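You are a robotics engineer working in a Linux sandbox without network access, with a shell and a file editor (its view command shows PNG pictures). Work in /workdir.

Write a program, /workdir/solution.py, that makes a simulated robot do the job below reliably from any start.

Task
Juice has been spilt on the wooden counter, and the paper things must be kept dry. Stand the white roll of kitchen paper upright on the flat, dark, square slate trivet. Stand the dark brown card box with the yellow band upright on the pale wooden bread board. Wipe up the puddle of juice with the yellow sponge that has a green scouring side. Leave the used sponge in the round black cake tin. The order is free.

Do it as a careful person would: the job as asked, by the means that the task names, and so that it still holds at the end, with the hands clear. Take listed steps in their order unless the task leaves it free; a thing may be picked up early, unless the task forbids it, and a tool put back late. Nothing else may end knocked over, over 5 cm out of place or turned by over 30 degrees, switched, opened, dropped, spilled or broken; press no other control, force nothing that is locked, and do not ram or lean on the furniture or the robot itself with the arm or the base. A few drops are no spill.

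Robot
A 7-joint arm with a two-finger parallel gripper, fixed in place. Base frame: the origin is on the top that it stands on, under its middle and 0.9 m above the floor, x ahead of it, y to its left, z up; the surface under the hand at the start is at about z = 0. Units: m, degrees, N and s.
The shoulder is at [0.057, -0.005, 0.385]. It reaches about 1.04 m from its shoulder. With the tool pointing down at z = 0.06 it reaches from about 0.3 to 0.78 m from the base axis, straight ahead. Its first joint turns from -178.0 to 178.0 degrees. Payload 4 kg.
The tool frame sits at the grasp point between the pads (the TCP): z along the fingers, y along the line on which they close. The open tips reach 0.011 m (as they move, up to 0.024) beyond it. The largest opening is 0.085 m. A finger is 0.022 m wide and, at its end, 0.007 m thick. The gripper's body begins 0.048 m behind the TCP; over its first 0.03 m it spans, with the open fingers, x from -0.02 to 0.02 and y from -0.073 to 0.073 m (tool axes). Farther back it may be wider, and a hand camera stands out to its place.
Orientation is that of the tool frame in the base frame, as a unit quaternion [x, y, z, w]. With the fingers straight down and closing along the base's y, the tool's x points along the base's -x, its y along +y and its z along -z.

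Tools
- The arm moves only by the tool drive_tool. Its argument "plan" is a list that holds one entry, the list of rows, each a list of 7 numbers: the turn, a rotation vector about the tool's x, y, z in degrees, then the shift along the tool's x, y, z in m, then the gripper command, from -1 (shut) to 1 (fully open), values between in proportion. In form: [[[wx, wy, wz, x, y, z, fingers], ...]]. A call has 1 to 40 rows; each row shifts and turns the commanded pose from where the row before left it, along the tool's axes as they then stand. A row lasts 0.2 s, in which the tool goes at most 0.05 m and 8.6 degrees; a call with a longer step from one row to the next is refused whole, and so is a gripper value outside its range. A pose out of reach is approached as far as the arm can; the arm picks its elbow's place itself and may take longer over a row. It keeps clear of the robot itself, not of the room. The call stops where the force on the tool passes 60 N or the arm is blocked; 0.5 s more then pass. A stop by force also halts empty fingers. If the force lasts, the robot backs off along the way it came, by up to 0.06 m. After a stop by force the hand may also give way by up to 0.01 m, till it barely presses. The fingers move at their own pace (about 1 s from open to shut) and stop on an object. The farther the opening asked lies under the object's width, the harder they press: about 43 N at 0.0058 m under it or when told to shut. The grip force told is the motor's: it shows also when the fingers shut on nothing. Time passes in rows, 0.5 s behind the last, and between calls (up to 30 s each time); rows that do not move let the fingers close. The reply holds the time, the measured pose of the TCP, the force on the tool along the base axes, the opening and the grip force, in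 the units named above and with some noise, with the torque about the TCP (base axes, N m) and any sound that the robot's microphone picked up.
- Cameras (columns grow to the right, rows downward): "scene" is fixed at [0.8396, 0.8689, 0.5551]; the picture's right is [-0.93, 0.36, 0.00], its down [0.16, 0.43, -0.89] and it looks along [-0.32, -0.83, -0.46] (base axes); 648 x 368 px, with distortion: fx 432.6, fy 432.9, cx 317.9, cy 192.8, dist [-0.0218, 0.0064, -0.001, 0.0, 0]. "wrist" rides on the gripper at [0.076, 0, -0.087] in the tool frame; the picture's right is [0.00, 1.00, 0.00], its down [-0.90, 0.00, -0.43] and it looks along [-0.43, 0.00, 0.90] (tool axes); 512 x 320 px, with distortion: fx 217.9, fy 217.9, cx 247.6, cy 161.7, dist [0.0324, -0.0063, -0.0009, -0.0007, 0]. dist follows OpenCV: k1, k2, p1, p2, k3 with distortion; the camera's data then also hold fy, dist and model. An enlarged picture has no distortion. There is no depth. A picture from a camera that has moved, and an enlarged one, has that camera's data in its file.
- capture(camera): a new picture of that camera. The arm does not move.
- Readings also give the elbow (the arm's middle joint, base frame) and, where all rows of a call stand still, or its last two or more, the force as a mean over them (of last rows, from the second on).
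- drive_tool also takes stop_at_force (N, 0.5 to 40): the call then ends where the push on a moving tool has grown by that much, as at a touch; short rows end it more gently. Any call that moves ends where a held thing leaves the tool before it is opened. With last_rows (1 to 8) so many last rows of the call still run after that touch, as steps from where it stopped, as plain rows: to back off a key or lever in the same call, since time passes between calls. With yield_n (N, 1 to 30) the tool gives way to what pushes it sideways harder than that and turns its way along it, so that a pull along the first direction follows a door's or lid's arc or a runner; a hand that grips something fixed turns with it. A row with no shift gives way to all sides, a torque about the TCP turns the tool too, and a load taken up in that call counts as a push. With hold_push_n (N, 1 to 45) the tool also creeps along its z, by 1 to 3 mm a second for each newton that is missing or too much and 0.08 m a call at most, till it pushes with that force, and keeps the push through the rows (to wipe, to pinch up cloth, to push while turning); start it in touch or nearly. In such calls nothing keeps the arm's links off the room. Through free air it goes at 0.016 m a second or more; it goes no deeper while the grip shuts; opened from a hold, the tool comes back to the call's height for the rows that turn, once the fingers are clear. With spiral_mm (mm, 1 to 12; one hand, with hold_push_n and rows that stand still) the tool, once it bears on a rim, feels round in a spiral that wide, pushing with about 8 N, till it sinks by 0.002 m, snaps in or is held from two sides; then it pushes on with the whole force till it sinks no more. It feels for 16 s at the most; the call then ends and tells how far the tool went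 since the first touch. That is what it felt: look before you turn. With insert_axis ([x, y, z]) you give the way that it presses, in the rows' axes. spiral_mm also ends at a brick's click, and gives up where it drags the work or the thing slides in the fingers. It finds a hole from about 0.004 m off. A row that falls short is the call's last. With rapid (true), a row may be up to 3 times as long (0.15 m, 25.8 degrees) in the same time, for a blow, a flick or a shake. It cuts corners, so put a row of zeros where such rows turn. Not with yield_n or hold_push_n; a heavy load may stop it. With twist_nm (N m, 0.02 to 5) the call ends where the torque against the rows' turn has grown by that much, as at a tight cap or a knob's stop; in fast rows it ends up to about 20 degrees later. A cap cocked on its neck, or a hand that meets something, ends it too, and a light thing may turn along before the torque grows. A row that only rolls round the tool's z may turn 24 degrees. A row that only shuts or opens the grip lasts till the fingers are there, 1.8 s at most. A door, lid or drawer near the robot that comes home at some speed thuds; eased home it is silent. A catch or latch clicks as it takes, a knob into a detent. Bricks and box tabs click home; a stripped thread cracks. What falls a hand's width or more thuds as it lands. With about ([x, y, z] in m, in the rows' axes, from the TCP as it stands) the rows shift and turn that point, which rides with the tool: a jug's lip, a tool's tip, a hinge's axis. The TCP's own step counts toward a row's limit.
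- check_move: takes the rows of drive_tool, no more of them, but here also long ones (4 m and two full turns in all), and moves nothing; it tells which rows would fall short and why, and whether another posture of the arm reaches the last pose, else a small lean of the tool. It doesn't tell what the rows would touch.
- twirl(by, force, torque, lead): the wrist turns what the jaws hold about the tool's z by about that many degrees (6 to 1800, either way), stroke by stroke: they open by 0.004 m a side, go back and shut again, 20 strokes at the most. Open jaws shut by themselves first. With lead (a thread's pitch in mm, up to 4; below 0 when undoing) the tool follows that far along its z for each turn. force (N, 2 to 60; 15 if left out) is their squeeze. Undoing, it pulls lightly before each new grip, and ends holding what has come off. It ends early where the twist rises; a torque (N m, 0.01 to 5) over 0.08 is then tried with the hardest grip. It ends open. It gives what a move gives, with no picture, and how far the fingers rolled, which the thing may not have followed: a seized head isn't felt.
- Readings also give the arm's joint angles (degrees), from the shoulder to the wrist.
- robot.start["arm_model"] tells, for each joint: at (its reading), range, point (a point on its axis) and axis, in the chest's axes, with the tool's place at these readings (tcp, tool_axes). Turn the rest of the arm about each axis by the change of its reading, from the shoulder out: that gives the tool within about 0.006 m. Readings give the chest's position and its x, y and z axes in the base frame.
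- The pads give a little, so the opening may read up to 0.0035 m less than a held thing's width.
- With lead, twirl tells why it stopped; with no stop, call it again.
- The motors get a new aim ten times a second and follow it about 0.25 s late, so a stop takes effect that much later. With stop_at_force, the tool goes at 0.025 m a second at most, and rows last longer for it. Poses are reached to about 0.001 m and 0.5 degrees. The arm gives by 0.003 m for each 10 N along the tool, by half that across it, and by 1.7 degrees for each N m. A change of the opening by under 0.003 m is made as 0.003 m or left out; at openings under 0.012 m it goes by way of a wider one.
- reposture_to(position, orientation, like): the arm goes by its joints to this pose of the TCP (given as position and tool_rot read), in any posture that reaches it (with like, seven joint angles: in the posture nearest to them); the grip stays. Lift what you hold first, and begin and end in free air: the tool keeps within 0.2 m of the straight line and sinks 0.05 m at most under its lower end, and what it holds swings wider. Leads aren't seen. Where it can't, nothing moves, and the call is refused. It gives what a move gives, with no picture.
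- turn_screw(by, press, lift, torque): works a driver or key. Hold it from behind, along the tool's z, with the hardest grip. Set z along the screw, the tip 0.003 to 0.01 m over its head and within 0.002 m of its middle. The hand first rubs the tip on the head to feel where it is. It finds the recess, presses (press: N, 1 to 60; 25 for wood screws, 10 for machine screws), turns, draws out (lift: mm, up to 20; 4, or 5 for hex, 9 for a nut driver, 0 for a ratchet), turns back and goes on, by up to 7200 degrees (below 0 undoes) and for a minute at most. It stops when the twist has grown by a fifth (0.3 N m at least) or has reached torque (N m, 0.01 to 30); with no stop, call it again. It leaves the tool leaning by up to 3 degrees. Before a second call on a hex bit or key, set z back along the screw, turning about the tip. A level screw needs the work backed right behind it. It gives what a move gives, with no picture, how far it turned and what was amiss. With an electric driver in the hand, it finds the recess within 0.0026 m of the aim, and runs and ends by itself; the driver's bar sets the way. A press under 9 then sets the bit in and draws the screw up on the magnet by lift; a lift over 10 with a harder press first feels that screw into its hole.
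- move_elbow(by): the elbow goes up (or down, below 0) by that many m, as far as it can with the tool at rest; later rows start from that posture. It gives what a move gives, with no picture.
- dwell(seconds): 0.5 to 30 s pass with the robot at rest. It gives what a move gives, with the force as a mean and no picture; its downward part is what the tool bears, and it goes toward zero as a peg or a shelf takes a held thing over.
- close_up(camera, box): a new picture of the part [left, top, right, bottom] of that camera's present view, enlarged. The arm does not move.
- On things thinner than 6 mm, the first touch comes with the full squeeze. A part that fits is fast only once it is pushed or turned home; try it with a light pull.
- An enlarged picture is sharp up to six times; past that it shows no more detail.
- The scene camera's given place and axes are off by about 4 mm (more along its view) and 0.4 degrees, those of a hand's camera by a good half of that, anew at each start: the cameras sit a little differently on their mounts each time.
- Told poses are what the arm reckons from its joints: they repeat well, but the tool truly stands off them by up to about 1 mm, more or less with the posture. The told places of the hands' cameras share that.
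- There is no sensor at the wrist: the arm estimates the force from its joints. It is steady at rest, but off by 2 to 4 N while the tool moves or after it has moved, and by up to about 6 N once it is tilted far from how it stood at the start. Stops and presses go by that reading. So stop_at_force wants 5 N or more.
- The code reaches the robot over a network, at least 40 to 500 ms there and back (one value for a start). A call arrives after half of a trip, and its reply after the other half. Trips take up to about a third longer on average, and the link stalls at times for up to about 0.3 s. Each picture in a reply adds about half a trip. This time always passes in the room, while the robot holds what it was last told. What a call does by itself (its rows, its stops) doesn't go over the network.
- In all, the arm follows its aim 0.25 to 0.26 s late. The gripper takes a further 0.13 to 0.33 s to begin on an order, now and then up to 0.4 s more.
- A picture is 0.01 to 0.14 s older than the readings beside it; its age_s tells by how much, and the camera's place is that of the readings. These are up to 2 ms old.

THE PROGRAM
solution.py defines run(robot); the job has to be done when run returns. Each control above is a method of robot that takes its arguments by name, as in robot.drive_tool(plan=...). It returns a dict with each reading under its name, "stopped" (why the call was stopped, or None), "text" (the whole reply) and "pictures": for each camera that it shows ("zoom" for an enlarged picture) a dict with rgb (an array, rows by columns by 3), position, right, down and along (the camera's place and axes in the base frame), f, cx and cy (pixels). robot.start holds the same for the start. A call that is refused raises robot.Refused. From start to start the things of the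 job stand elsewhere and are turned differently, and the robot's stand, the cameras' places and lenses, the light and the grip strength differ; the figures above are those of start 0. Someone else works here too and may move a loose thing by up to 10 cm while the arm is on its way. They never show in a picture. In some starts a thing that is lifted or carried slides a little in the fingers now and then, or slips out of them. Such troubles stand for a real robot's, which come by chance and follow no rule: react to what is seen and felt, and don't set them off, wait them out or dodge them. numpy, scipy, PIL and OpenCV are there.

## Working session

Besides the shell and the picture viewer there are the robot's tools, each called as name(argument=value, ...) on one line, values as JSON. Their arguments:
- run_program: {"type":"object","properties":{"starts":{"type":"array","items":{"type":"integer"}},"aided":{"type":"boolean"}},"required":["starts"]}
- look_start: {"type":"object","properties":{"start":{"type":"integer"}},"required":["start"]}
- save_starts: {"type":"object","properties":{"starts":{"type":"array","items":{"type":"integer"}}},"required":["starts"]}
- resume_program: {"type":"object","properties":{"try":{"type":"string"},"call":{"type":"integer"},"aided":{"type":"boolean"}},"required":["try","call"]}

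Start 0 reads:
clock: 0.0
position: [0.4962, 0.029, 0.3404]
tool_rot: [0.0, 1.0, 0.0, 0.0]
contact_force: [0.0, 0.0, 0.0]
torque: [0.0, 0.0, 0.0]
opening: 0.085
grip_force: 0.0
joint angles: [-30.6, 30.1, -52.9, 91.8, 25.1, 70.7, 152.9]
elbow: [0.234, -0.1119, 0.7509]
chest position: [0.0001, 0.0001, 0.3848]
chest axes: [[1.0, 0.0, 0.0], [0.0, 1.0, 0.0], [0.0, 0.0, 1.0]]
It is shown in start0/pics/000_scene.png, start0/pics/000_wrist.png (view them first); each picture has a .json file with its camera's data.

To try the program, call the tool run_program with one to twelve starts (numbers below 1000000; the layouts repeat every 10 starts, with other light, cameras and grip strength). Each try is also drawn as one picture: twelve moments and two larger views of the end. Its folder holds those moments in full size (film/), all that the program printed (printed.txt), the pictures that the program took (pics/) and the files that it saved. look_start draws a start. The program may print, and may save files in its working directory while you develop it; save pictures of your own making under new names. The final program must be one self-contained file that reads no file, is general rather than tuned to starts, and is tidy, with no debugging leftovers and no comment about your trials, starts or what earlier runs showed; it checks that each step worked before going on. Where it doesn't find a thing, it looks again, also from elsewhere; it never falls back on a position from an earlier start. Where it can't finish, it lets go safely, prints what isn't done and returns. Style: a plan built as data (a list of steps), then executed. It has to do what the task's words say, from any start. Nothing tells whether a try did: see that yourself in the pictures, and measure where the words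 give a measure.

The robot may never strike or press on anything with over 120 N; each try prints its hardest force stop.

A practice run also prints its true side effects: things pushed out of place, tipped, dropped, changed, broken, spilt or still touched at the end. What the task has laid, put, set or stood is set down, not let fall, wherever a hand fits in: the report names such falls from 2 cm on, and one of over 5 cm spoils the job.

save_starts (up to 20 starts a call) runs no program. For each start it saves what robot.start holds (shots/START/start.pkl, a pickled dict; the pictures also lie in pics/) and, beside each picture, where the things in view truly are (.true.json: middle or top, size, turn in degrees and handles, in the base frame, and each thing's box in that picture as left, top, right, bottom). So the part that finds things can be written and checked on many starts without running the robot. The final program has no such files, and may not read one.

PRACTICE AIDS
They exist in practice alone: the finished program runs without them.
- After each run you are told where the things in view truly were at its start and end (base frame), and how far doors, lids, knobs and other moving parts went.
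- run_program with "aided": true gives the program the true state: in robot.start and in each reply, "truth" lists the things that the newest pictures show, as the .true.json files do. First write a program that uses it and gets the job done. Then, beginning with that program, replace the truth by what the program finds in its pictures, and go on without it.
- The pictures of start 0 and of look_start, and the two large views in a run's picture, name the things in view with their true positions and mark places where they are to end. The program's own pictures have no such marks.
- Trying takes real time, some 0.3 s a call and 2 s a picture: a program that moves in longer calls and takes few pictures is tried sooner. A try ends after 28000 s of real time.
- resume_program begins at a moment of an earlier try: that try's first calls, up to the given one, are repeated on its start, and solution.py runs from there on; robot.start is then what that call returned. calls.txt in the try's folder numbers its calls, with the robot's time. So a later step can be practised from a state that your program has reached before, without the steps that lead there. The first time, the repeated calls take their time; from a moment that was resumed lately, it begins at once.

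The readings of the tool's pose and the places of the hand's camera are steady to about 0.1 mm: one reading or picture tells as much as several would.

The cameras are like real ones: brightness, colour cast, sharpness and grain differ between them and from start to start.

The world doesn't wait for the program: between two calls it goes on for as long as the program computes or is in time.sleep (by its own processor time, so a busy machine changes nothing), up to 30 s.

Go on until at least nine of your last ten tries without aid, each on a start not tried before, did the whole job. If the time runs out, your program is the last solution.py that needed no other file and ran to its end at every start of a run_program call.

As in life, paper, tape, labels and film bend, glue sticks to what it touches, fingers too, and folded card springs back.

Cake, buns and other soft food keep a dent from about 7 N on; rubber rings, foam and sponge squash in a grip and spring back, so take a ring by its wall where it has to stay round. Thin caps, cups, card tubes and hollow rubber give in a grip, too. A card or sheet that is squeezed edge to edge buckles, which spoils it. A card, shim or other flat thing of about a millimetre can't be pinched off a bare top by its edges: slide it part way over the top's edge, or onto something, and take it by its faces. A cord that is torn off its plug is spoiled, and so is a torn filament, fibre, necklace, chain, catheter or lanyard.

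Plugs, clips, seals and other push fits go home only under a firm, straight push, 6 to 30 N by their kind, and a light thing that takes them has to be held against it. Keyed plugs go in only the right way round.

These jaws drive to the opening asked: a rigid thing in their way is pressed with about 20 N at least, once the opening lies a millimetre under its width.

```bash
cd /workdir; ls -laR . | head -50; cat start0/pics/*.json; nproc; python3 -c "import cv2,numpy,scipy;print(cv2.__version__,numpy.__version__,scipy.__version__)"
```

```text
.:
total 16
drwxr-xr-x  4 agent agent 4096 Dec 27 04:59 .
drwxr-xr-x 22 root  root  4096 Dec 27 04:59 ..
drwxr-xr-x  2 agent agent 4096 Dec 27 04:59 pics
drwxr-xr-x  3 agent agent 4096 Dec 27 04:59 start0

./pics:
total 8
drwxr-xr-x 2 agent agent 4096 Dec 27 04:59 .
drwxr-xr-x 4 agent agent 4096 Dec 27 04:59 ..

./start0:
total 12
drwxr-xr-x 3 agent agent 4096 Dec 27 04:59 .
drwxr-xr-x 4 agent agent 4096 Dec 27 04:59 ..
drwxr-xr-x 2 agent agent 4096 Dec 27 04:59 pics

./start0/pics:
total 536
drwxr-xr-x 2 agent agent   4096 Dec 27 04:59 .
drwxr-xr-x 3 agent agent   4096 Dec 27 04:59 ..
-rw-r--r-- 1 agent agent    270 Jan  1  1970 000_scene.json
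-rw-r--r-- 1 agent agent 317471 Jan  1  1970 000_scene.png
-rw-r--r-- 1 agent agent    273 Jan  1  1970 000_wrist.json
-rw-r--r-- 1 agent agent 212858 Jan  1  1970 000_wrist.png
{"position": [0.8396, 0.8689, 0.5551], "right": [-0.9331, 0.3597, 0.0], "down": [0.1642, 0.426, -0.8897], "along": [-0.32, -0.8301, -0.4566], "f": 432.6, "cx": 317.9, "cy": 192.8, "fy": 432.9, "dist": [-0.0218, 0.0064, -0.001, 0.0, 0], "model": "radial", "age_s": 0.044}{"position": [0.4204, 0.0299, 0.4273], "right": [-0.0, 1.0, -0.0007], "down": [0.9029, 0.0003, 0.4298], "along": [0.4298, -0.0006, -0.9029], "f": 217.9, "cx": 247.6, "cy": 161.7, "fy": 217.9, "dist": [0.0324, -0.0063, -0.0009, -0.0007, 0], "model": "radial", "age_s": 0.02}2
4.12.0 2.3.5 1.16.1
```

View /workdir/start0/pics/000_scene.png

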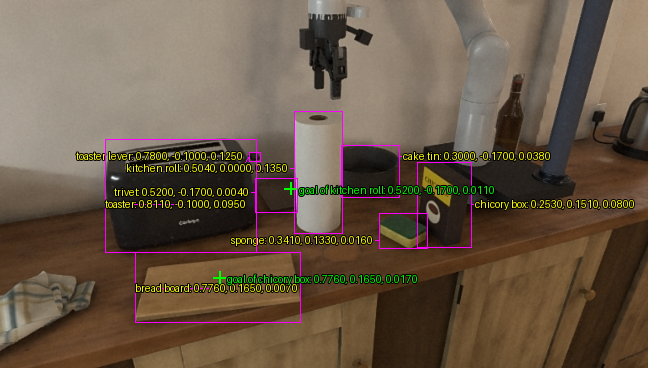

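View /workdir/start0/pics/000_wrist.png

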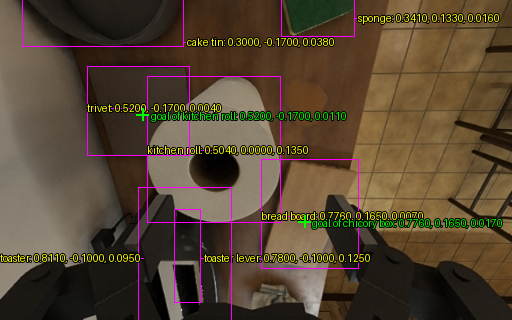

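save_starts(starts=[0,1,2,3,4,5,6,7,8,9,10,11,12,13,14,15,16,17,18,19])

```text
shots/0: start.pkl, pics/000_scene.true.json, pics/000_wrist.true.json
shots/1: start.pkl, pics/000_scene.true.json, pics/000_wrist.true.json
shots/2: start.pkl, pics/000_scene.true.json, pics/000_wrist.true.json
shots/3: start.pkl, pics/000_scene.true.json, pics/000_wrist.true.json
shots/4: start.pkl, pics/000_scene.true.json, pics/000_wrist.true.json
shots/5: start.pkl, pics/000_scene.true.json, pics/000_wrist.true.json
shots/6: start.pkl, pics/000_scene.true.json, pics/000_wrist.true.json
shots/7: start.pkl, pics/000_scene.true.json, pics/000_wrist.true.json
shots/8: start.pkl, pics/000_scene.true.json, pics/000_wrist.true.json
shots/9: start.pkl, pics/000_scene.true.json, pics/000_wrist.true.json
shots/10: start.pkl, pics/000_scene.true.json, pics/000_wrist.true.json
shots/11: start.pkl, pics/000_scene.true.json, pics/000_wrist.true.json
shots/12: start.pkl, pics/000_scene.true.json, pics/000_wrist.true.json
shots/13: start.pkl, pics/000_scene.true.json, pics/000_wrist.true.json
shots/14: start.pkl, pics/000_scene.true.json, pics/000_wrist.true.json
shots/15: start.pkl, pics/000_scene.true.json, pics/000_wrist.true.json
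shots/16: start.pkl, pics/000_scene.true.json, pics/000_wrist.true.json
shots/17: start.pkl, pics/000_scene.true.json, pics/000_wrist.true.json
shots/18: start.pkl, pics/000_scene.true.json, pics/000_wrist.true.json
shots/19: start.pkl, pics/000_scene.true.json, pics/000_wrist.true.json
```

```bash
cd /workdir; ls shots/0 shots/0/pics; cat shots/0/pics/000_scene.true.json; echo; python3 -c "
import pickle
d=pickle.load(open('shots/0/start.pkl','rb'))
for k,v in d.items():
    if k=='pictures':
        for c,p in v.items(): print(c,{a:(b if a!='rgb' else b.shape) for a,b in p.items()})
    else: print(k,repr(v))
"
```

```text
shots/0:
pics
start.pkl

shots/0/pics:
000_scene.json
000_scene.png
000_scene.true.json
000_wrist.json
000_wrist.png
000_wrist.true.json
{"time_s": 0.0, "things": [{"name": "kitchen roll", "centre": [0.504, 0.0, 0.135], "size": [0.11, 0.11, 0.27], "yaw": 180.0, "tilt": 0, "foot_top_z": [0.0, 0.27], "box": [294, 111, 342, 233]}, {"name": "trivet", "centre": [0.52, -0.17, 0.004], "size": [0.17, 0.17, 0.008], "yaw": 180.0, "tilt": 0, "foot_top_z": [0.0, 0.008], "box": [255, 178, 297, 212]}, {"name": "chicory box", "centre": [0.253, 0.151, 0.08], "size": [0.115, 0.045, 0.16], "yaw": 89.0, "tilt": 0, "foot_top_z": [0.0, 0.16], "box": [417, 162, 471, 247]}, {"name": "bread board", "centre": [0.776, 0.165, 0.007], "size": [0.3, 0.15, 0.014], "yaw": 169.0, "tilt": 0, "foot_top_z": [0.0, 0.014], "box": [135, 252, 300, 322]}, {"name": "sponge", "centre": [0.341, 0.133, 0.016], "corners": [[0.328, 0.081, 0.029], [0.384, 0.101, 0.003], [0.354, 0.185, 0.003], [0.298, 0.165, 0.017]], "top_z": 0.032, "box": [379, 213, 427, 248]}, {"name": "cake tin", "centre": [0.3, -0.17, 0.038], "size": [0.21, 0.207, 0.075], "yaw": -180.0, "tilt": 0, "foot_top_z": [0.0, 0.075],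 "box": [341, 145, 399, 197]}, {"name": "toaster lever", "centre": [0.78, -0.1, 0.125], "handles": [[0.631, -0.1, 0.163]], "moves": "slides", "axis": [0.0, 0.0, -1.0], "now": -0.0, "shut_open": [0.0, 0.076], "box": [249, 152, 260, 161]}, {"name": "toaster", "centre": [0.811, -0.1, 0.095], "size": [0.17, 0.33, 0.19], "yaw": -90.0, "tilt": 0, "foot_top_z": [0.0, 0.19], "box": [105, 139, 256, 252]}]}
stopped None
text 'clock: 0.0\nposition: [0.4962, 0.029, 0.3404]\ntool_rot: [0.0, 1.0, 0.0, 0.0]\ncontact_force: [0.0, 0.0, 0.0]\ntorque: [0.0, 0.0, 0.0]\nopening: 0.085\ngrip_force: 0.0\njoint angles: [-30.6, 30.1, -52.9, 91.8, 25.1, 70.7, 152.9]\nelbow: [0.234, -0.1119, 0.7509]\nchest position: [0.0001, 0.0001, 0.3848]\nchest axes: [[1.0, 0.0, 0.0], [0.0, 1.0, 0.0], [0.0, 0.0, 1.0]]'
clock 0.0
position [0.4962, 0.029, 0.3404]
tool_rot [0.0, 1.0, 0.0, 0.0]
contact_force [0.0, 0.0, 0.0]
torque [0.0, 0.0, 0.0]
opening 0.085
grip_force 0.0
joint angles [-30.6, 30.1, -52.9, 91.8, 25.1, 70.7, 152.9]
elbow [0.234, -0.1119, 0.7509]
chest position [0.0001, 0.0001, 0.3848]
chest axes [[1.0, 0.0, 0.0], [0.0, 1.0, 0.0], [0.0, 0.0, 1.0]]
scene {'position': array([0.8396, 0.8689, 0.5551]), 'right': array([-0.9331,  0.3597,  0.    ]), 'down': array([ 0.1642,  0.426 , -0.8897]), 'along': array([-0.32  , -0.8301, -0.4566]), 'f': 432.6, 'cx': 317.9, 'cy': 192.8, 'fy': 432.9, 'dist': array([-0.0218,  0.0064, -0.001 ,  0.    ,  0.    ]), 'model': 'radial', 'age_s': 0.044, 'rgb': (368, 648, 3)}
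wrist {'position': array([0.4204, 0.0299, 0.4273]), 'right': array([-0.e+00,  1.e+00, -7.e-04]), 'down': array([9.029e-01, 3.000e-04, 4.298e-01]), 'along': array([ 4.298e-01, -6.000e-04, -9.029e-01]), 'f': 217.9, 'cx': 247.6, 'cy': 161.7, 'fy': 217.9, 'dist': array([ 0.0324, -0.0063, -0.0009, -0.0007,  0.    ]), 'model': 'radial', 'age_s': 0.02, 'rgb': (320, 512, 3)}
arm_model {'at': [-30.55, 30.13, -52.9, 91.85, 25.09, 70.7, 152.92], 'range': [[-175.0, 175.0], [-126.0, 126.0], [-175.0, 175.0], [2.0, 145.0], [-175.0, 175.0], [-117.0, 117.0], [-175.0, 175.0]], 'point': [[0.06, 0.0, -0.1283], [0.0573, -0.0046, 0.0], [0.145, -0.0638, 0.182], [0.2341, -0.1119, 0.3665], [0.4074, -0.0168, 0.3001], [0.4963, 0.0288, 0.2651], [0.4962, 0.029, 0.0977]], 'axis': [[0.0, 0.0, 1.0], [0.5083, 0.8612, 0.0], [-0.4323, 0.2552, -0.8649], [-0.2874, 0.8701, 0.4004], [-0.8403, -0.4297, 0.3306], [-0.4552, 0.8904, 0.0001], [0.0001, -0.0001, 1.0]], 'slides': [False, False, False, False, False, False, False], 'tcp': [0.4962, 0.029, -0.0444], 'tool_axes': [[-1.0, -0.0001, 0.0001], [-0.0001, 1.0, 0.0001], [-0.0001, 0.0001, -1.0]]}
```

```bash
cd /workdir; mkdir -p dev; cat > dev/mont.py <<'E'
import pickle,cv2,numpy as np
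for cam in ['scene','wrist']:
  for part in range(0,20,10):
    ims=[]
    for s in range(part,part+10):
        d=pickle.load(open(f'shots/{s}/start.pkl','rb'))
        im=d['pictures'][cam]['rgb'][:,:,::-1].copy()
        cv2.putText(im,str(s),(5,25),0,0.8,(0,255,0),2)
        ims.append(im)
    ims+= [ims[0]*0]*2
    cv2.imwrite(f'dev/m_{cam}_{part}.png',np.vstack([np.hstack(ims[i:i+3]) for i in range(0,12,3)]))
E
python3 dev/mont.py
```

```text
(no output)
```

View /workdir/dev/m_scene_0.png

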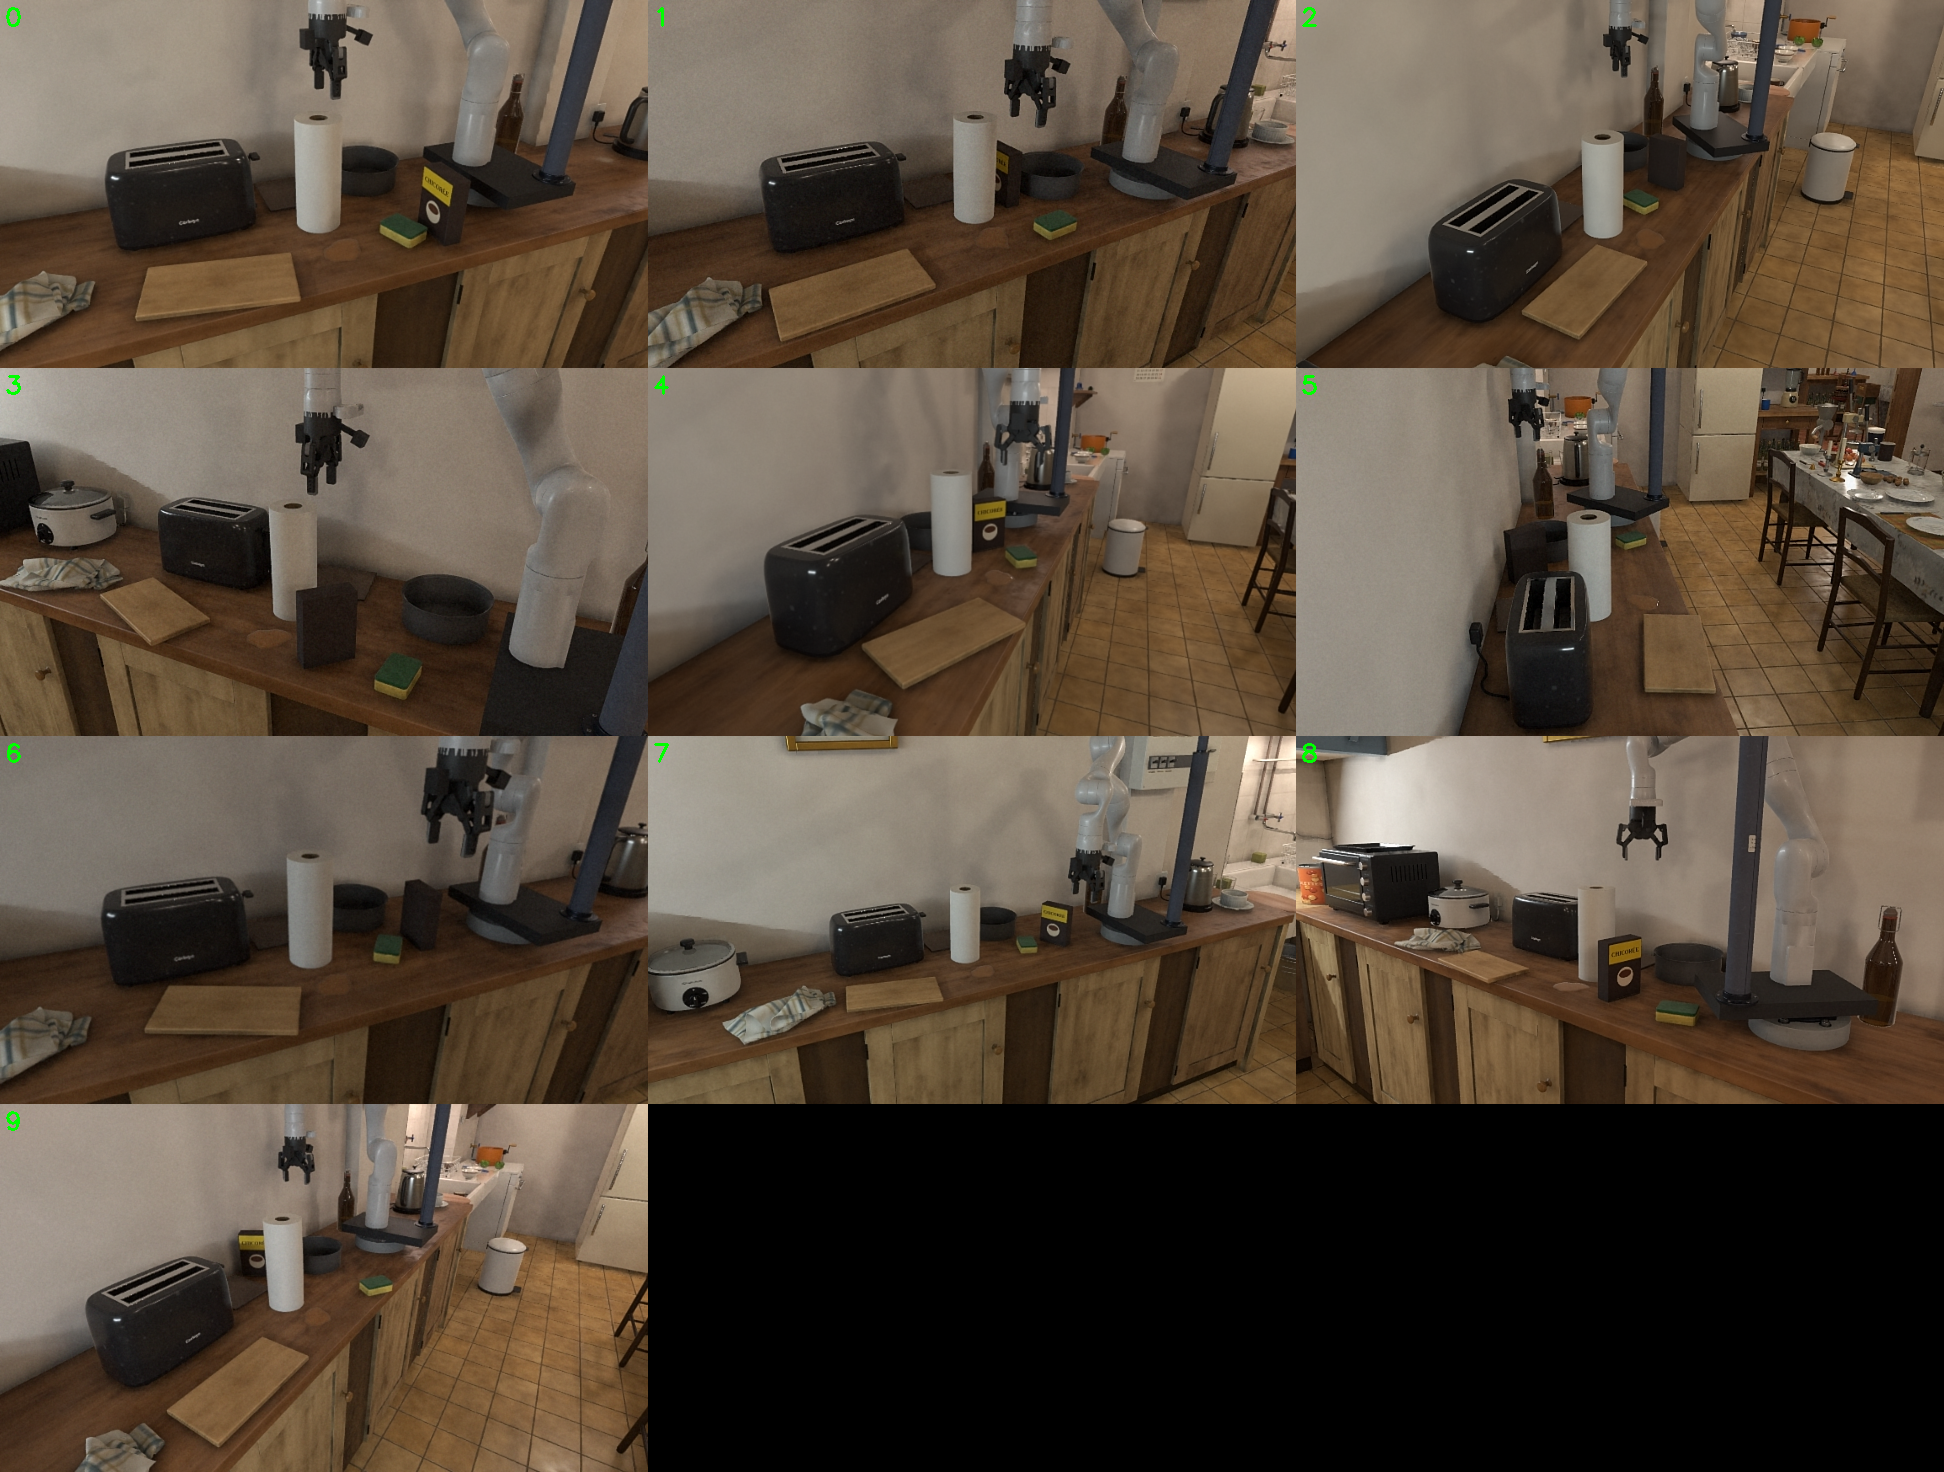

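View /workdir/dev/m_wrist_0.png

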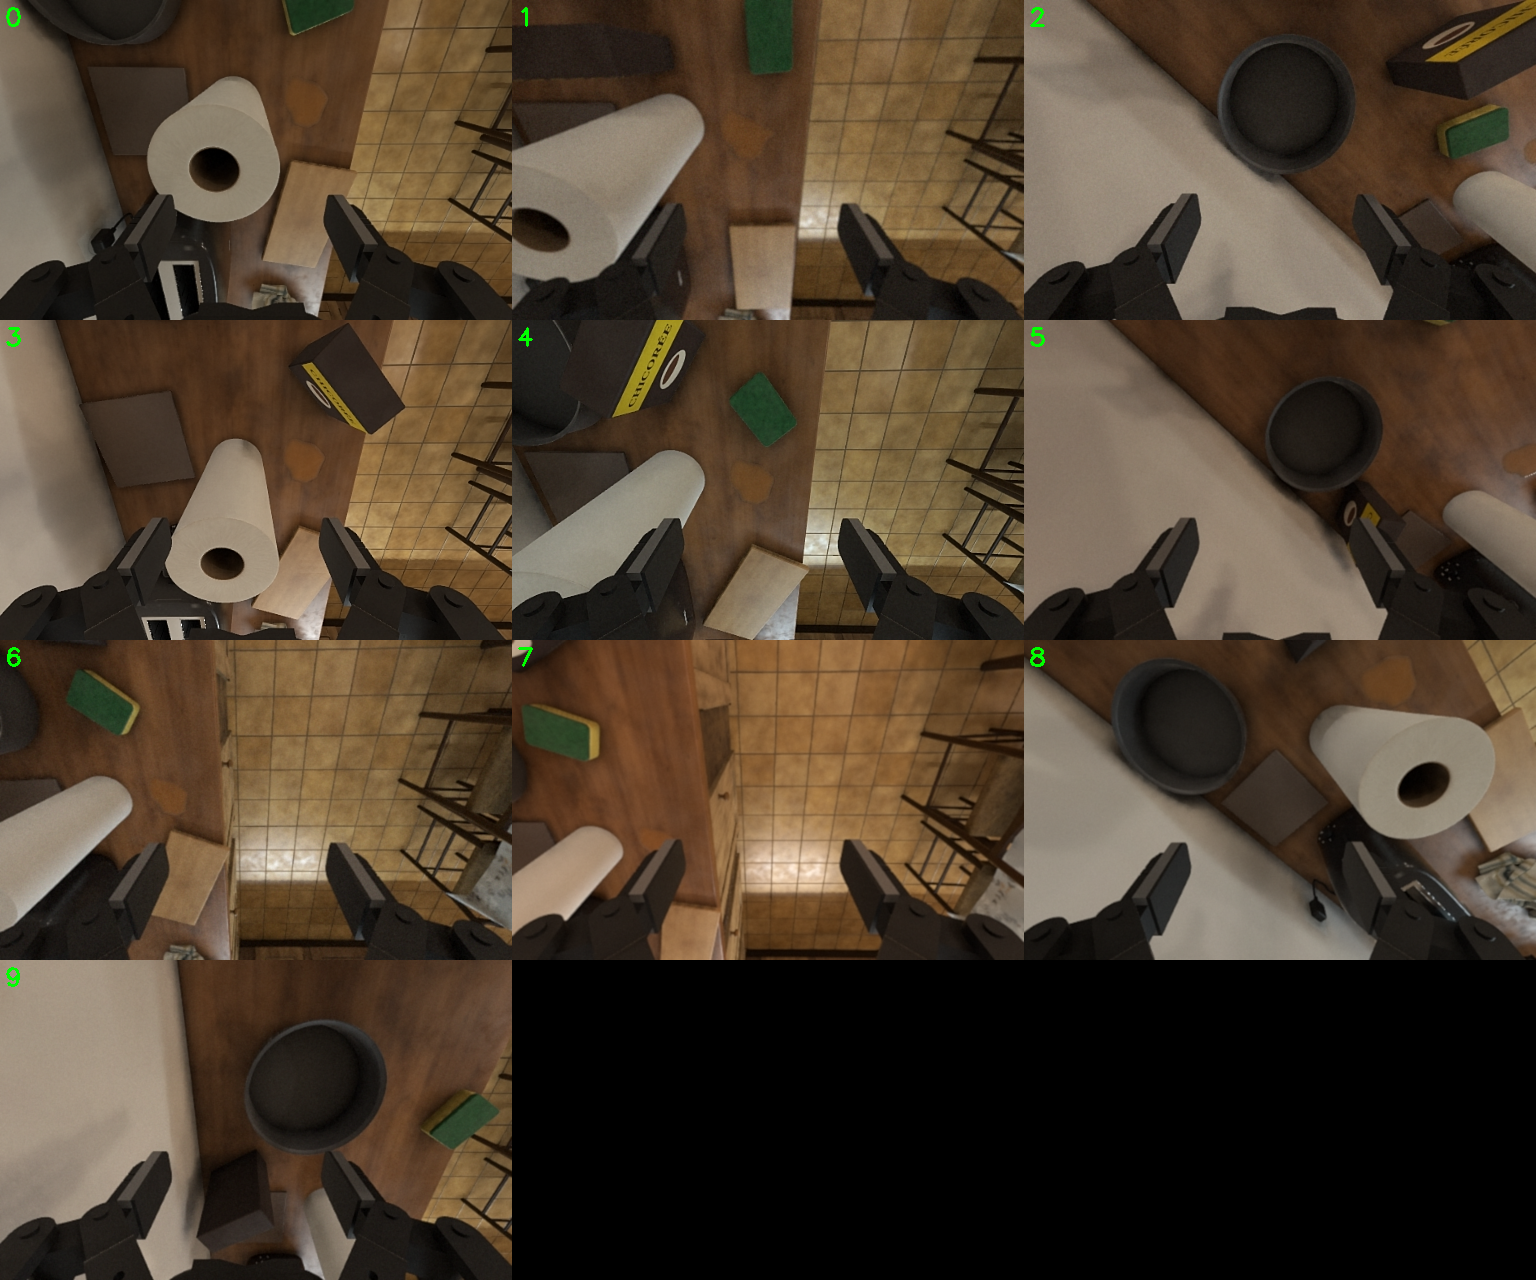

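```bash
cd /workdir; cat > dev/tab.py <<'E'
import pickle,json,numpy as np
for s in range(20):
    d=pickle.load(open(f'shots/{s}/start.pkl','rb'))
    print('==',s,d['position'],d['tool_rot'],d['joint angles'],d['elbow'],d['chest position'], 'scene',d['pictures']['scene']['position'], d['pictures']['scene']['rgb'].shape, d['pictures']['wrist']['f'])
    T={}
    for c in ['scene','wrist']:
        for t in json.load(open(f'shots/{s}/pics/000_{c}.true.json'))['things']: T[t['name']]=t
    for n in sorted(T):
        t=T[n]
        if n=='toaster lever': continue
        if s<10 or n in('sponge','chicory box'): print('   ',n,t['centre'],t.get('size'),t.get('yaw'),t.get('corners',''))
E
python3 dev/tab.py
```

```text
== 0 [0.4962, 0.029, 0.3404] [0.0, 1.0, 0.0, 0.0] [-30.6, 30.1, -52.9, 91.8, 25.1, 70.7, 152.9] [0.234, -0.1119, 0.7509] [0.0001, 0.0001, 0.3848] scene [0.8396 0.8689 0.5551] (368, 648, 3) 217.9
    bread board [0.776, 0.165, 0.007] [0.3, 0.15, 0.014] 169.0 
    cake tin [0.3, -0.17, 0.038] [0.21, 0.207, 0.075] -180.0 
    chicory box [0.253, 0.151, 0.08] [0.115, 0.045, 0.16] 89.0 
    kitchen roll [0.504, 0.0, 0.135] [0.11, 0.11, 0.27] 180.0 
    sponge [0.341, 0.133, 0.016] None None [[0.328, 0.081, 0.029], [0.384, 0.101, 0.003], [0.354, 0.185, 0.003], [0.298, 0.165, 0.017]]
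    toaster [0.811, -0.1, 0.095] [0.17, 0.33, 0.19] -90.0 
    trivet [0.52, -0.17, 0.004] [0.17, 0.17, 0.008] 180.0 
== 1 [0.539, 0.067, 0.3059] [0.0, 1.0, 0.0, 0.0] [-24.2, 40.5, -56.7, 86.2, 34.8, 72.2, 143.1] [0.3021, -0.1179, 0.708] [0.0, -0.0, 0.3848] scene [1.0835 0.7668 0.551 ] (368, 648, 3) 217.9
    bread board [0.951, 0.072, 0.007] [0.3, 0.15, 0.014] -179.0 
    cake tin [0.284, -0.139, 0.038] [0.21, 0.207, 0.075] 2.0 
    chicory box [0.459, -0.131, 0.08] [0.115, 0.045, 0.16] 92.0 
    kitchen roll [0.573, -0.092, 0.135] [0.11, 0.11, 0.27] -160.0 
    sponge [0.435, 0.08, 0.016] None None [[0.393, 0.047, 0.003], [0.482, 0.053, 0.003], [0.478, 0.113, 0.003], [0.388, 0.107, 0.017]]
    trivet [0.62, -0.27, 0.004] [0.17, 0.17, 0.008] 180.0 
== 2 [0.3758, -0.0202, 0.3223] [0.0, 1.0, 0.0, 0.002] [-125.0, -44.4, -76.2, 114.4, -43.5, 81.7, -118.3] [0.223, 0.2511, 0.6812] [-0.0, 0.0, 0.3847] scene [0.9003 1.5574 0.7185] (368, 648, 3) 217.9
    apple juice bottle [0.17, -0.212, 0.128] [0.08, 0.08, 0.255] -135.0 
    apple juice bottle stopper [0.17, -0.212, 0.266] [0.03, 0.03, 0.022] -135.0 
    bread board [0.676, 0.675, 0.007] [0.3, 0.15, 0.014] -138.0 
    cake tin [0.379, -0.003, 0.038] [0.21, 0.207, 0.075] -128.0 
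    chicory box [0.296, 0.225, 0.08] [0.115, 0.045, 0.16] -57.0 
    kitchen roll [0.568, 0.427, 0.135] [0.11, 0.11, 0.27] -135.0 
    sponge [0.426, 0.34, 0.016] None None [[0.473, 0.313, 0.003], [0.434, 0.394, 0.003], [0.38, 0.367, 0.017], [0.419, 0.287, 0.029]]
    trivet [0.7, 0.318, 0.004] [0.17, 0.17, 0.008] -135.0 
== 3 [0.52, -0.0773, 0.3355] [0.001, 1.0, 0.0, 0.0] [19.7, 29.2, 45.8, 89.1, -21.7, 71.0, -150.5] [0.2591, 0.064, 0.75] [0.0, -0.0, 0.3849] scene [0.1057 0.8075 0.6027] (368, 648, 3) 217.9
    bread board [0.922, 0.056, 0.007] [0.3, 0.15, 0.014] -21.0 
    cake tin [0.259, -0.206, 0.038] [0.21, 0.207, 0.075] 119.0 
    chicory box [0.45, 0.049, 0.08] [0.115, 0.045, 0.16] 46.0 
    kitchen roll [0.604, -0.1, 0.135] [0.11, 0.11, 0.27] 180.0 
    sponge [0.29, 0.059, 0.016] None None [[0.317, 0.012, 0.017], [0.323, 0.102, 0.029], [0.263, 0.106, 0.003], [0.257, 0.016, 0.003]]
    toaster browning dial [0.741, -0.23, 0.038] None None 
    trivet [0.559, -0.284, 0.004] [0.17, 0.17, 0.008] -172.0 
== 4 [0.4406, 0.156, 0.2934] [0.0, 1.0, 0.001, 0.0] [-9.1, 27.6, -44.6, 101.9, 22.1, 59.6, 136.3] [0.248, -0.037, 0.76] [-0.0001, -0.0003, 0.3849] scene [1.4595 0.4288 0.4389] (368, 648, 3) 217.9
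    bread board [0.862, 0.135, 0.007] [0.3, 0.15, 0.014] -27.0 
    cake tin [0.35, -0.17, 0.038] [0.21, 0.207, 0.075] -180.0 
    chicory box [0.344, 0.025, 0.08] [0.115, 0.045, 0.16] 142.0 
    kitchen roll [0.537, -0.005, 0.135] [0.11, 0.11, 0.27] 11.0 
    sponge [0.413, 0.16, 0.016] None None [[0.397, 0.109, 0.003], [0.467, 0.165, 0.003], [0.429, 0.211, 0.003], [0.359, 0.155, 0.029]]
    trivet [0.57, -0.17, 0.004] [0.17, 0.17, 0.008] 180.0 
== 5 [0.3748, -0.0375, 0.3771] [0.001, 1.0, 0.0, 0.002] [-125.4, -40.7, -71.6, 107.3, -38.4, 88.2, -119.7] [0.2139, 0.2331, 0.6999] [0.0001, 0.0, 0.3849] scene [1.4418 1.252  0.6959] (368, 648, 3) 217.9
    apple juice bottle [0.17, -0.212, 0.128] [0.08, 0.08, 0.255] -135.0 
    apple juice bottle stopper [0.17, -0.212, 0.266] [0.03, 0.03, 0.022] -135.0 
    bread board [0.606, 0.722, 0.007] [0.3, 0.15, 0.014] -142.0 
    cake tin [0.402, 0.054, 0.038] [0.21, 0.207, 0.075] 126.0 
    chicory box [0.571, 0.156, 0.08] [0.115, 0.045, 0.16] -13.0 
    kitchen roll [0.595, 0.441, 0.135] [0.11, 0.11, 0.27] -47.0 
    sponge [0.169, 0.235, 0.016] None None [[0.205, 0.195, 0.017], [0.22, 0.253, 0.003], [0.133, 0.276, 0.003], [0.118, 0.218, 0.003]]
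    trivet [0.711, 0.32, 0.004] [0.17, 0.17, 0.008] 144.0 
== 6 [0.4757, 0.2635, 0.3662] [0.0, 1.0, 0.0, 0.001] [21.6, 28.0, -17.4, 78.5, 8.4, 74.8, 140.8] [0.2442, 0.0669, 0.757] [0.0001, 0.0, 0.3847] scene [0.9401 0.8159 0.5551] (368, 648, 3) 217.9
    bread board [0.846, 0.094, 0.007] [0.3, 0.15, 0.014] 157.0 
    cake tin [0.4, -0.22, 0.038] [0.21, 0.207, 0.075] 180.0 
    chicory box [0.297, -0.024, 0.08] [0.115, 0.045, 0.16] -94.0 
    kitchen roll [0.604, -0.05, 0.135] [0.11, 0.11, 0.27] 180.0 
    sponge [0.41, 0.01, 0.016] None None [[0.407, -0.044, 0.017], [0.461, 0.028, 0.029], [0.413, 0.064, 0.003], [0.359, -0.008, 0.003]]
    trivet [0.642, -0.218, 0.004] [0.17, 0.17, 0.008] 93.0 
== 7 [0.4709, 0.2712, 0.3273] [0.001, 1.0, 0.0, 0.0] [18.9, 30.7, -23.4, 82.8, 12.5, 69.1, 136.2] [0.2631, 0.0631, 0.7481] [0.0, 0.0002, 0.3848] scene [1.4309 1.4367 0.8258] (368, 648, 3) 217.9
    bread board [1.037, 0.061, 0.007] [0.3, 0.15, 0.014] -12.0 
    cake tin [0.5, -0.27, 0.038] [0.21, 0.207, 0.075] 180.0 
    chicory box [0.319, -0.067, 0.08] [0.115, 0.045, 0.16] 117.0 
    kitchen roll [0.704, -0.1, 0.135] [0.11, 0.11, 0.27] 180.0 
    sponge [0.453, -0.066, 0.016] None None [[0.466, -0.118, 0.017], [0.496, -0.034, 0.029], [0.44, -0.014, 0.017], [0.41, -0.098, 0.003]]
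    trivet [0.72, -0.27, 0.004] [0.17, 0.17, 0.008] 180.0 
== 8 [0.4236, 0.3077, 0.3588] [-0.001, 1.0, -0.001, 0.0] [32.1, 25.8, -12.3, 82.7, 5.6, 72.2, 135.1] [0.2171, 0.0919, 0.764] [-0.0, 0.0001, 0.3849] scene [-1.0244  0.5263  0.4848] (368, 648, 3) 217.9
    bread board [0.528, 0.797, 0.007] [0.3, 0.15, 0.014] -139.0 
    cake tin [0.403, 0.163, 0.038] [0.21, 0.207, 0.075] -135.0 
    chicory box [0.245, 0.388, 0.08] [0.115, 0.045, 0.16] -56.0 
    kitchen roll [0.414, 0.44, 0.135] [0.11, 0.11, 0.27] 137.0 
    sponge [0.079, 0.264, 0.016] None None [[0.088, 0.211, 0.003], [0.125, 0.293, 0.003], [0.07, 0.318, 0.017], [0.033, 0.236, 0.029]]
    toaster browning dial [0.616, 0.432, 0.038] None None 
    toaster cancel button [0.576, 0.477, 0.038] None None 
    trivet [0.559, 0.318, 0.004] [0.17, 0.17, 0.008] -135.0 
== 9 [0.3003, -0.2272, 0.2992] [-0.001, 1.0, -0.001, 0.001] [-38.1, 10.7, 6.5, 116.4, -1.5, 52.9, -134.6] [0.119, -0.053, 0.798] [0.0, 0.0001, 0.3849] scene [1.3735 0.5614 0.5632] (368, 648, 3) 217.9
    apple juice bottle [-0.08, -0.22, 0.128] [0.08, 0.08, 0.255] 180.0 
    apple juice bottle stopper [-0.08, -0.22, 0.266] [0.03, 0.03, 0.022] 180.0 
    bread board [0.97, 0.104, 0.007] [0.3, 0.15, 0.014] -180.0 
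    cake tin [0.333, -0.126, 0.038] [0.21, 0.207, 0.075] 2.0 
    chicory box [0.52, -0.245, 0.08] [0.115, 0.045, 0.16] 121.0 
    kitchen roll [0.63, -0.037, 0.135] [0.11, 0.11, 0.27] 6.0 
    sponge [0.399, 0.162, 0.016] None None [[0.421, 0.113, 0.003], [0.453, 0.163, 0.003], [0.377, 0.211, 0.017], [0.345, 0.161, 0.003]]
    trivet [0.67, -0.22, 0.004] [0.17, 0.17, 0.008] 180.0 
== 10 [0.4384, 0.1489, 0.317] [0.0, 1.0, 0.0, 0.0] [-12.3, 25.9, -47.7, 100.2, 21.2, 63.4, 137.7] [0.2339, -0.046, 0.765] [-0.0001, -0.0001, 0.3847] scene [ 2.1032 -0.0543  0.8949] (368, 648, 3) 217.9
    chicory box [0.253, 0.151, 0.08] [0.115, 0.045, 0.16] 89.0 
    sponge [0.341, 0.133, 0.016] None None [[0.328, 0.081, 0.029], [0.384, 0.101, 0.003], [0.354, 0.185, 0.003], [0.298, 0.165, 0.017]]
== 11 [0.5074, -0.1471, 0.3789] [0.001, 1.0, 0.0, 0.0] [10.2, 27.3, 45.2, 82.9, -19.4, 77.9, -144.2] [0.2552, 0.028, 0.7571] [0.0001, 0.0001, 0.385] scene [0.6827 0.9201 0.4902] (368, 648, 3) 217.9
    chicory box [0.459, -0.131, 0.08] [0.115, 0.045, 0.16] 92.0 
    sponge [0.435, 0.08, 0.016] None None [[0.393, 0.047, 0.003], [0.482, 0.053, 0.003], [0.478, 0.113, 0.003], [0.388, 0.107, 0.017]]
== 12 [0.4945, 0.2254, 0.3371] [0.0, 1.0, 0.0, 0.0] [7.2, 31.6, -32.9, 82.1, 17.5, 71.4, 138.1] [0.2771, 0.0211, 0.745] [-0.0001, 0.0, 0.3848] scene [0.8418 1.2489 0.5509] (368, 648, 3) 217.9
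    chicory box [0.296, 0.225, 0.08] [0.115, 0.045, 0.16] -57.0 
    sponge [0.426, 0.34, 0.016] None None [[0.473, 0.313, 0.003], [0.433, 0.394, 0.003], [0.38, 0.367, 0.017], [0.419, 0.287, 0.029]]
== 13 [0.4921, -0.1362, 0.38] [0.0, 1.0, 0.0, 0.001] [16.8, 26.5, 53.1, 86.6, -21.4, 77.6, -142.0] [0.2461, 0.0479, 0.759] [0.0002, -0.0, 0.3848] scene [-0.061   0.7722  0.4176] (368, 648, 3) 217.9
    chicory box [0.45, 0.049, 0.08] [0.115, 0.045, 0.16] 46.0 
    sponge [0.29, 0.059, 0.016] None None [[0.317, 0.012, 0.017], [0.323, 0.102, 0.029], [0.263, 0.106, 0.003], [0.257, 0.016, 0.003]]
== 14 [0.5453, 0.0293, 0.3096] [0.001, 1.0, 0.0, 0.001] [-30.8, 43.5, -63.1, 85.3, 39.3, 75.4, 144.1] [0.3009, -0.1538, 0.6938] [0.0001, -0.0, 0.3848] scene [0.7752 0.9191 0.5897] (368, 648, 3) 217.9
    chicory box [0.344, 0.025, 0.08] [0.115, 0.045, 0.16] 142.0 
    sponge [0.413, 0.16, 0.016] None None [[0.397, 0.109, 0.003], [0.467, 0.165, 0.003], [0.429, 0.211, 0.003], [0.359, 0.155, 0.029]]
== 15 [0.1301, 0.4409, 0.3371] [0.0, 1.0, 0.0, 0.0] [75.8, 22.6, -7.2, 91.5, 3.0, 66.2, 96.4] [0.1051, 0.155, 0.774] [-0.0001, 0.0, 0.3848] scene [1.2544 0.9721 0.531 ] (368, 648, 3) 217.9
    chicory box [0.571, 0.156, 0.08] [0.115, 0.045, 0.16] -13.0 
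    sponge [0.169, 0.236, 0.016] None None [[0.205, 0.195, 0.017], [0.22, 0.253, 0.003], [0.133, 0.276, 0.003], [0.118, 0.218, 0.003]]
== 16 [0.3775, 0.2623, 0.2893] [0.001, 1.0, 0.0, 0.0] [29.8, 22.1, -13.0, 102.8, 5.9, 55.8, 134.8] [0.199, 0.0729, 0.7751] [-0.0001, 0.0, 0.3849] scene [1.2878 1.0674 0.4766] (368, 648, 3) 217.9
    chicory box [0.297, -0.024, 0.08] [0.115, 0.045, 0.16] -94.0 
    sponge [0.41, 0.01, 0.016] None None [[0.407, -0.044, 0.017], [0.461, 0.028, 0.029], [0.413, 0.064, 0.003], [0.359, -0.008, 0.003]]
== 17 [0.4666, -0.2788, 0.312] [0.0, 1.0, 0.0, 0.001] [-20.8, 30.0, 21.8, 85.7, -11.8, 66.4, -135.3] [0.2568, -0.0809, 0.7479] [-0.0002, 0.0002, 0.3846] scene [1.2798 0.7334 0.4466] (368, 648, 3) 217.9
    chicory box [0.319, -0.067, 0.08] [0.115, 0.045, 0.16] 117.0 
    sponge [0.453, -0.066, 0.016] None None [[0.466, -0.118, 0.017], [0.496, -0.034, 0.029], [0.44, -0.014, 0.017], [0.41, -0.098, 0.003]]
== 18 [0.344, 0.2704, 0.2916] [0.0, 1.0, 0.0, 0.0] [36.6, 19.2, -8.9, 106.4, 3.6, 54.6, 133.0] [0.1741, 0.078, 0.7821] [0.0, 0.0002, 0.3847] scene [0.0918 1.3403 0.6448] (368, 648, 3) 217.9
    chicory box [0.245, 0.388, 0.08] [0.115, 0.045, 0.16] -56.0 
    sponge [0.079, 0.264, 0.016] None None [[0.088, 0.211, 0.003], [0.125, 0.293, 0.003], [0.07, 0.318, 0.017], [0.033, 0.236, 0.029]]
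== 19 [0.341, 0.2938, 0.3752] [-0.001, 1.0, 0.0, 0.001] [40.5, 15.5, -7.4, 94.3, 2.1, 70.3, 131.8] [0.1491, 0.0679, 0.79] [-0.0, 0.0001, 0.3848] scene [1.3402 0.6383 0.5274] (368, 648, 3) 217.9
    chicory box [0.52, -0.245, 0.08] [0.115, 0.045, 0.16] 121.0 
    sponge [0.399, 0.162, 0.016] None None [[0.421, 0.113, 0.003], [0.453, 0.163, 0.003], [0.377, 0.211, 0.017], [0.345, 0.161, 0.003]]
```

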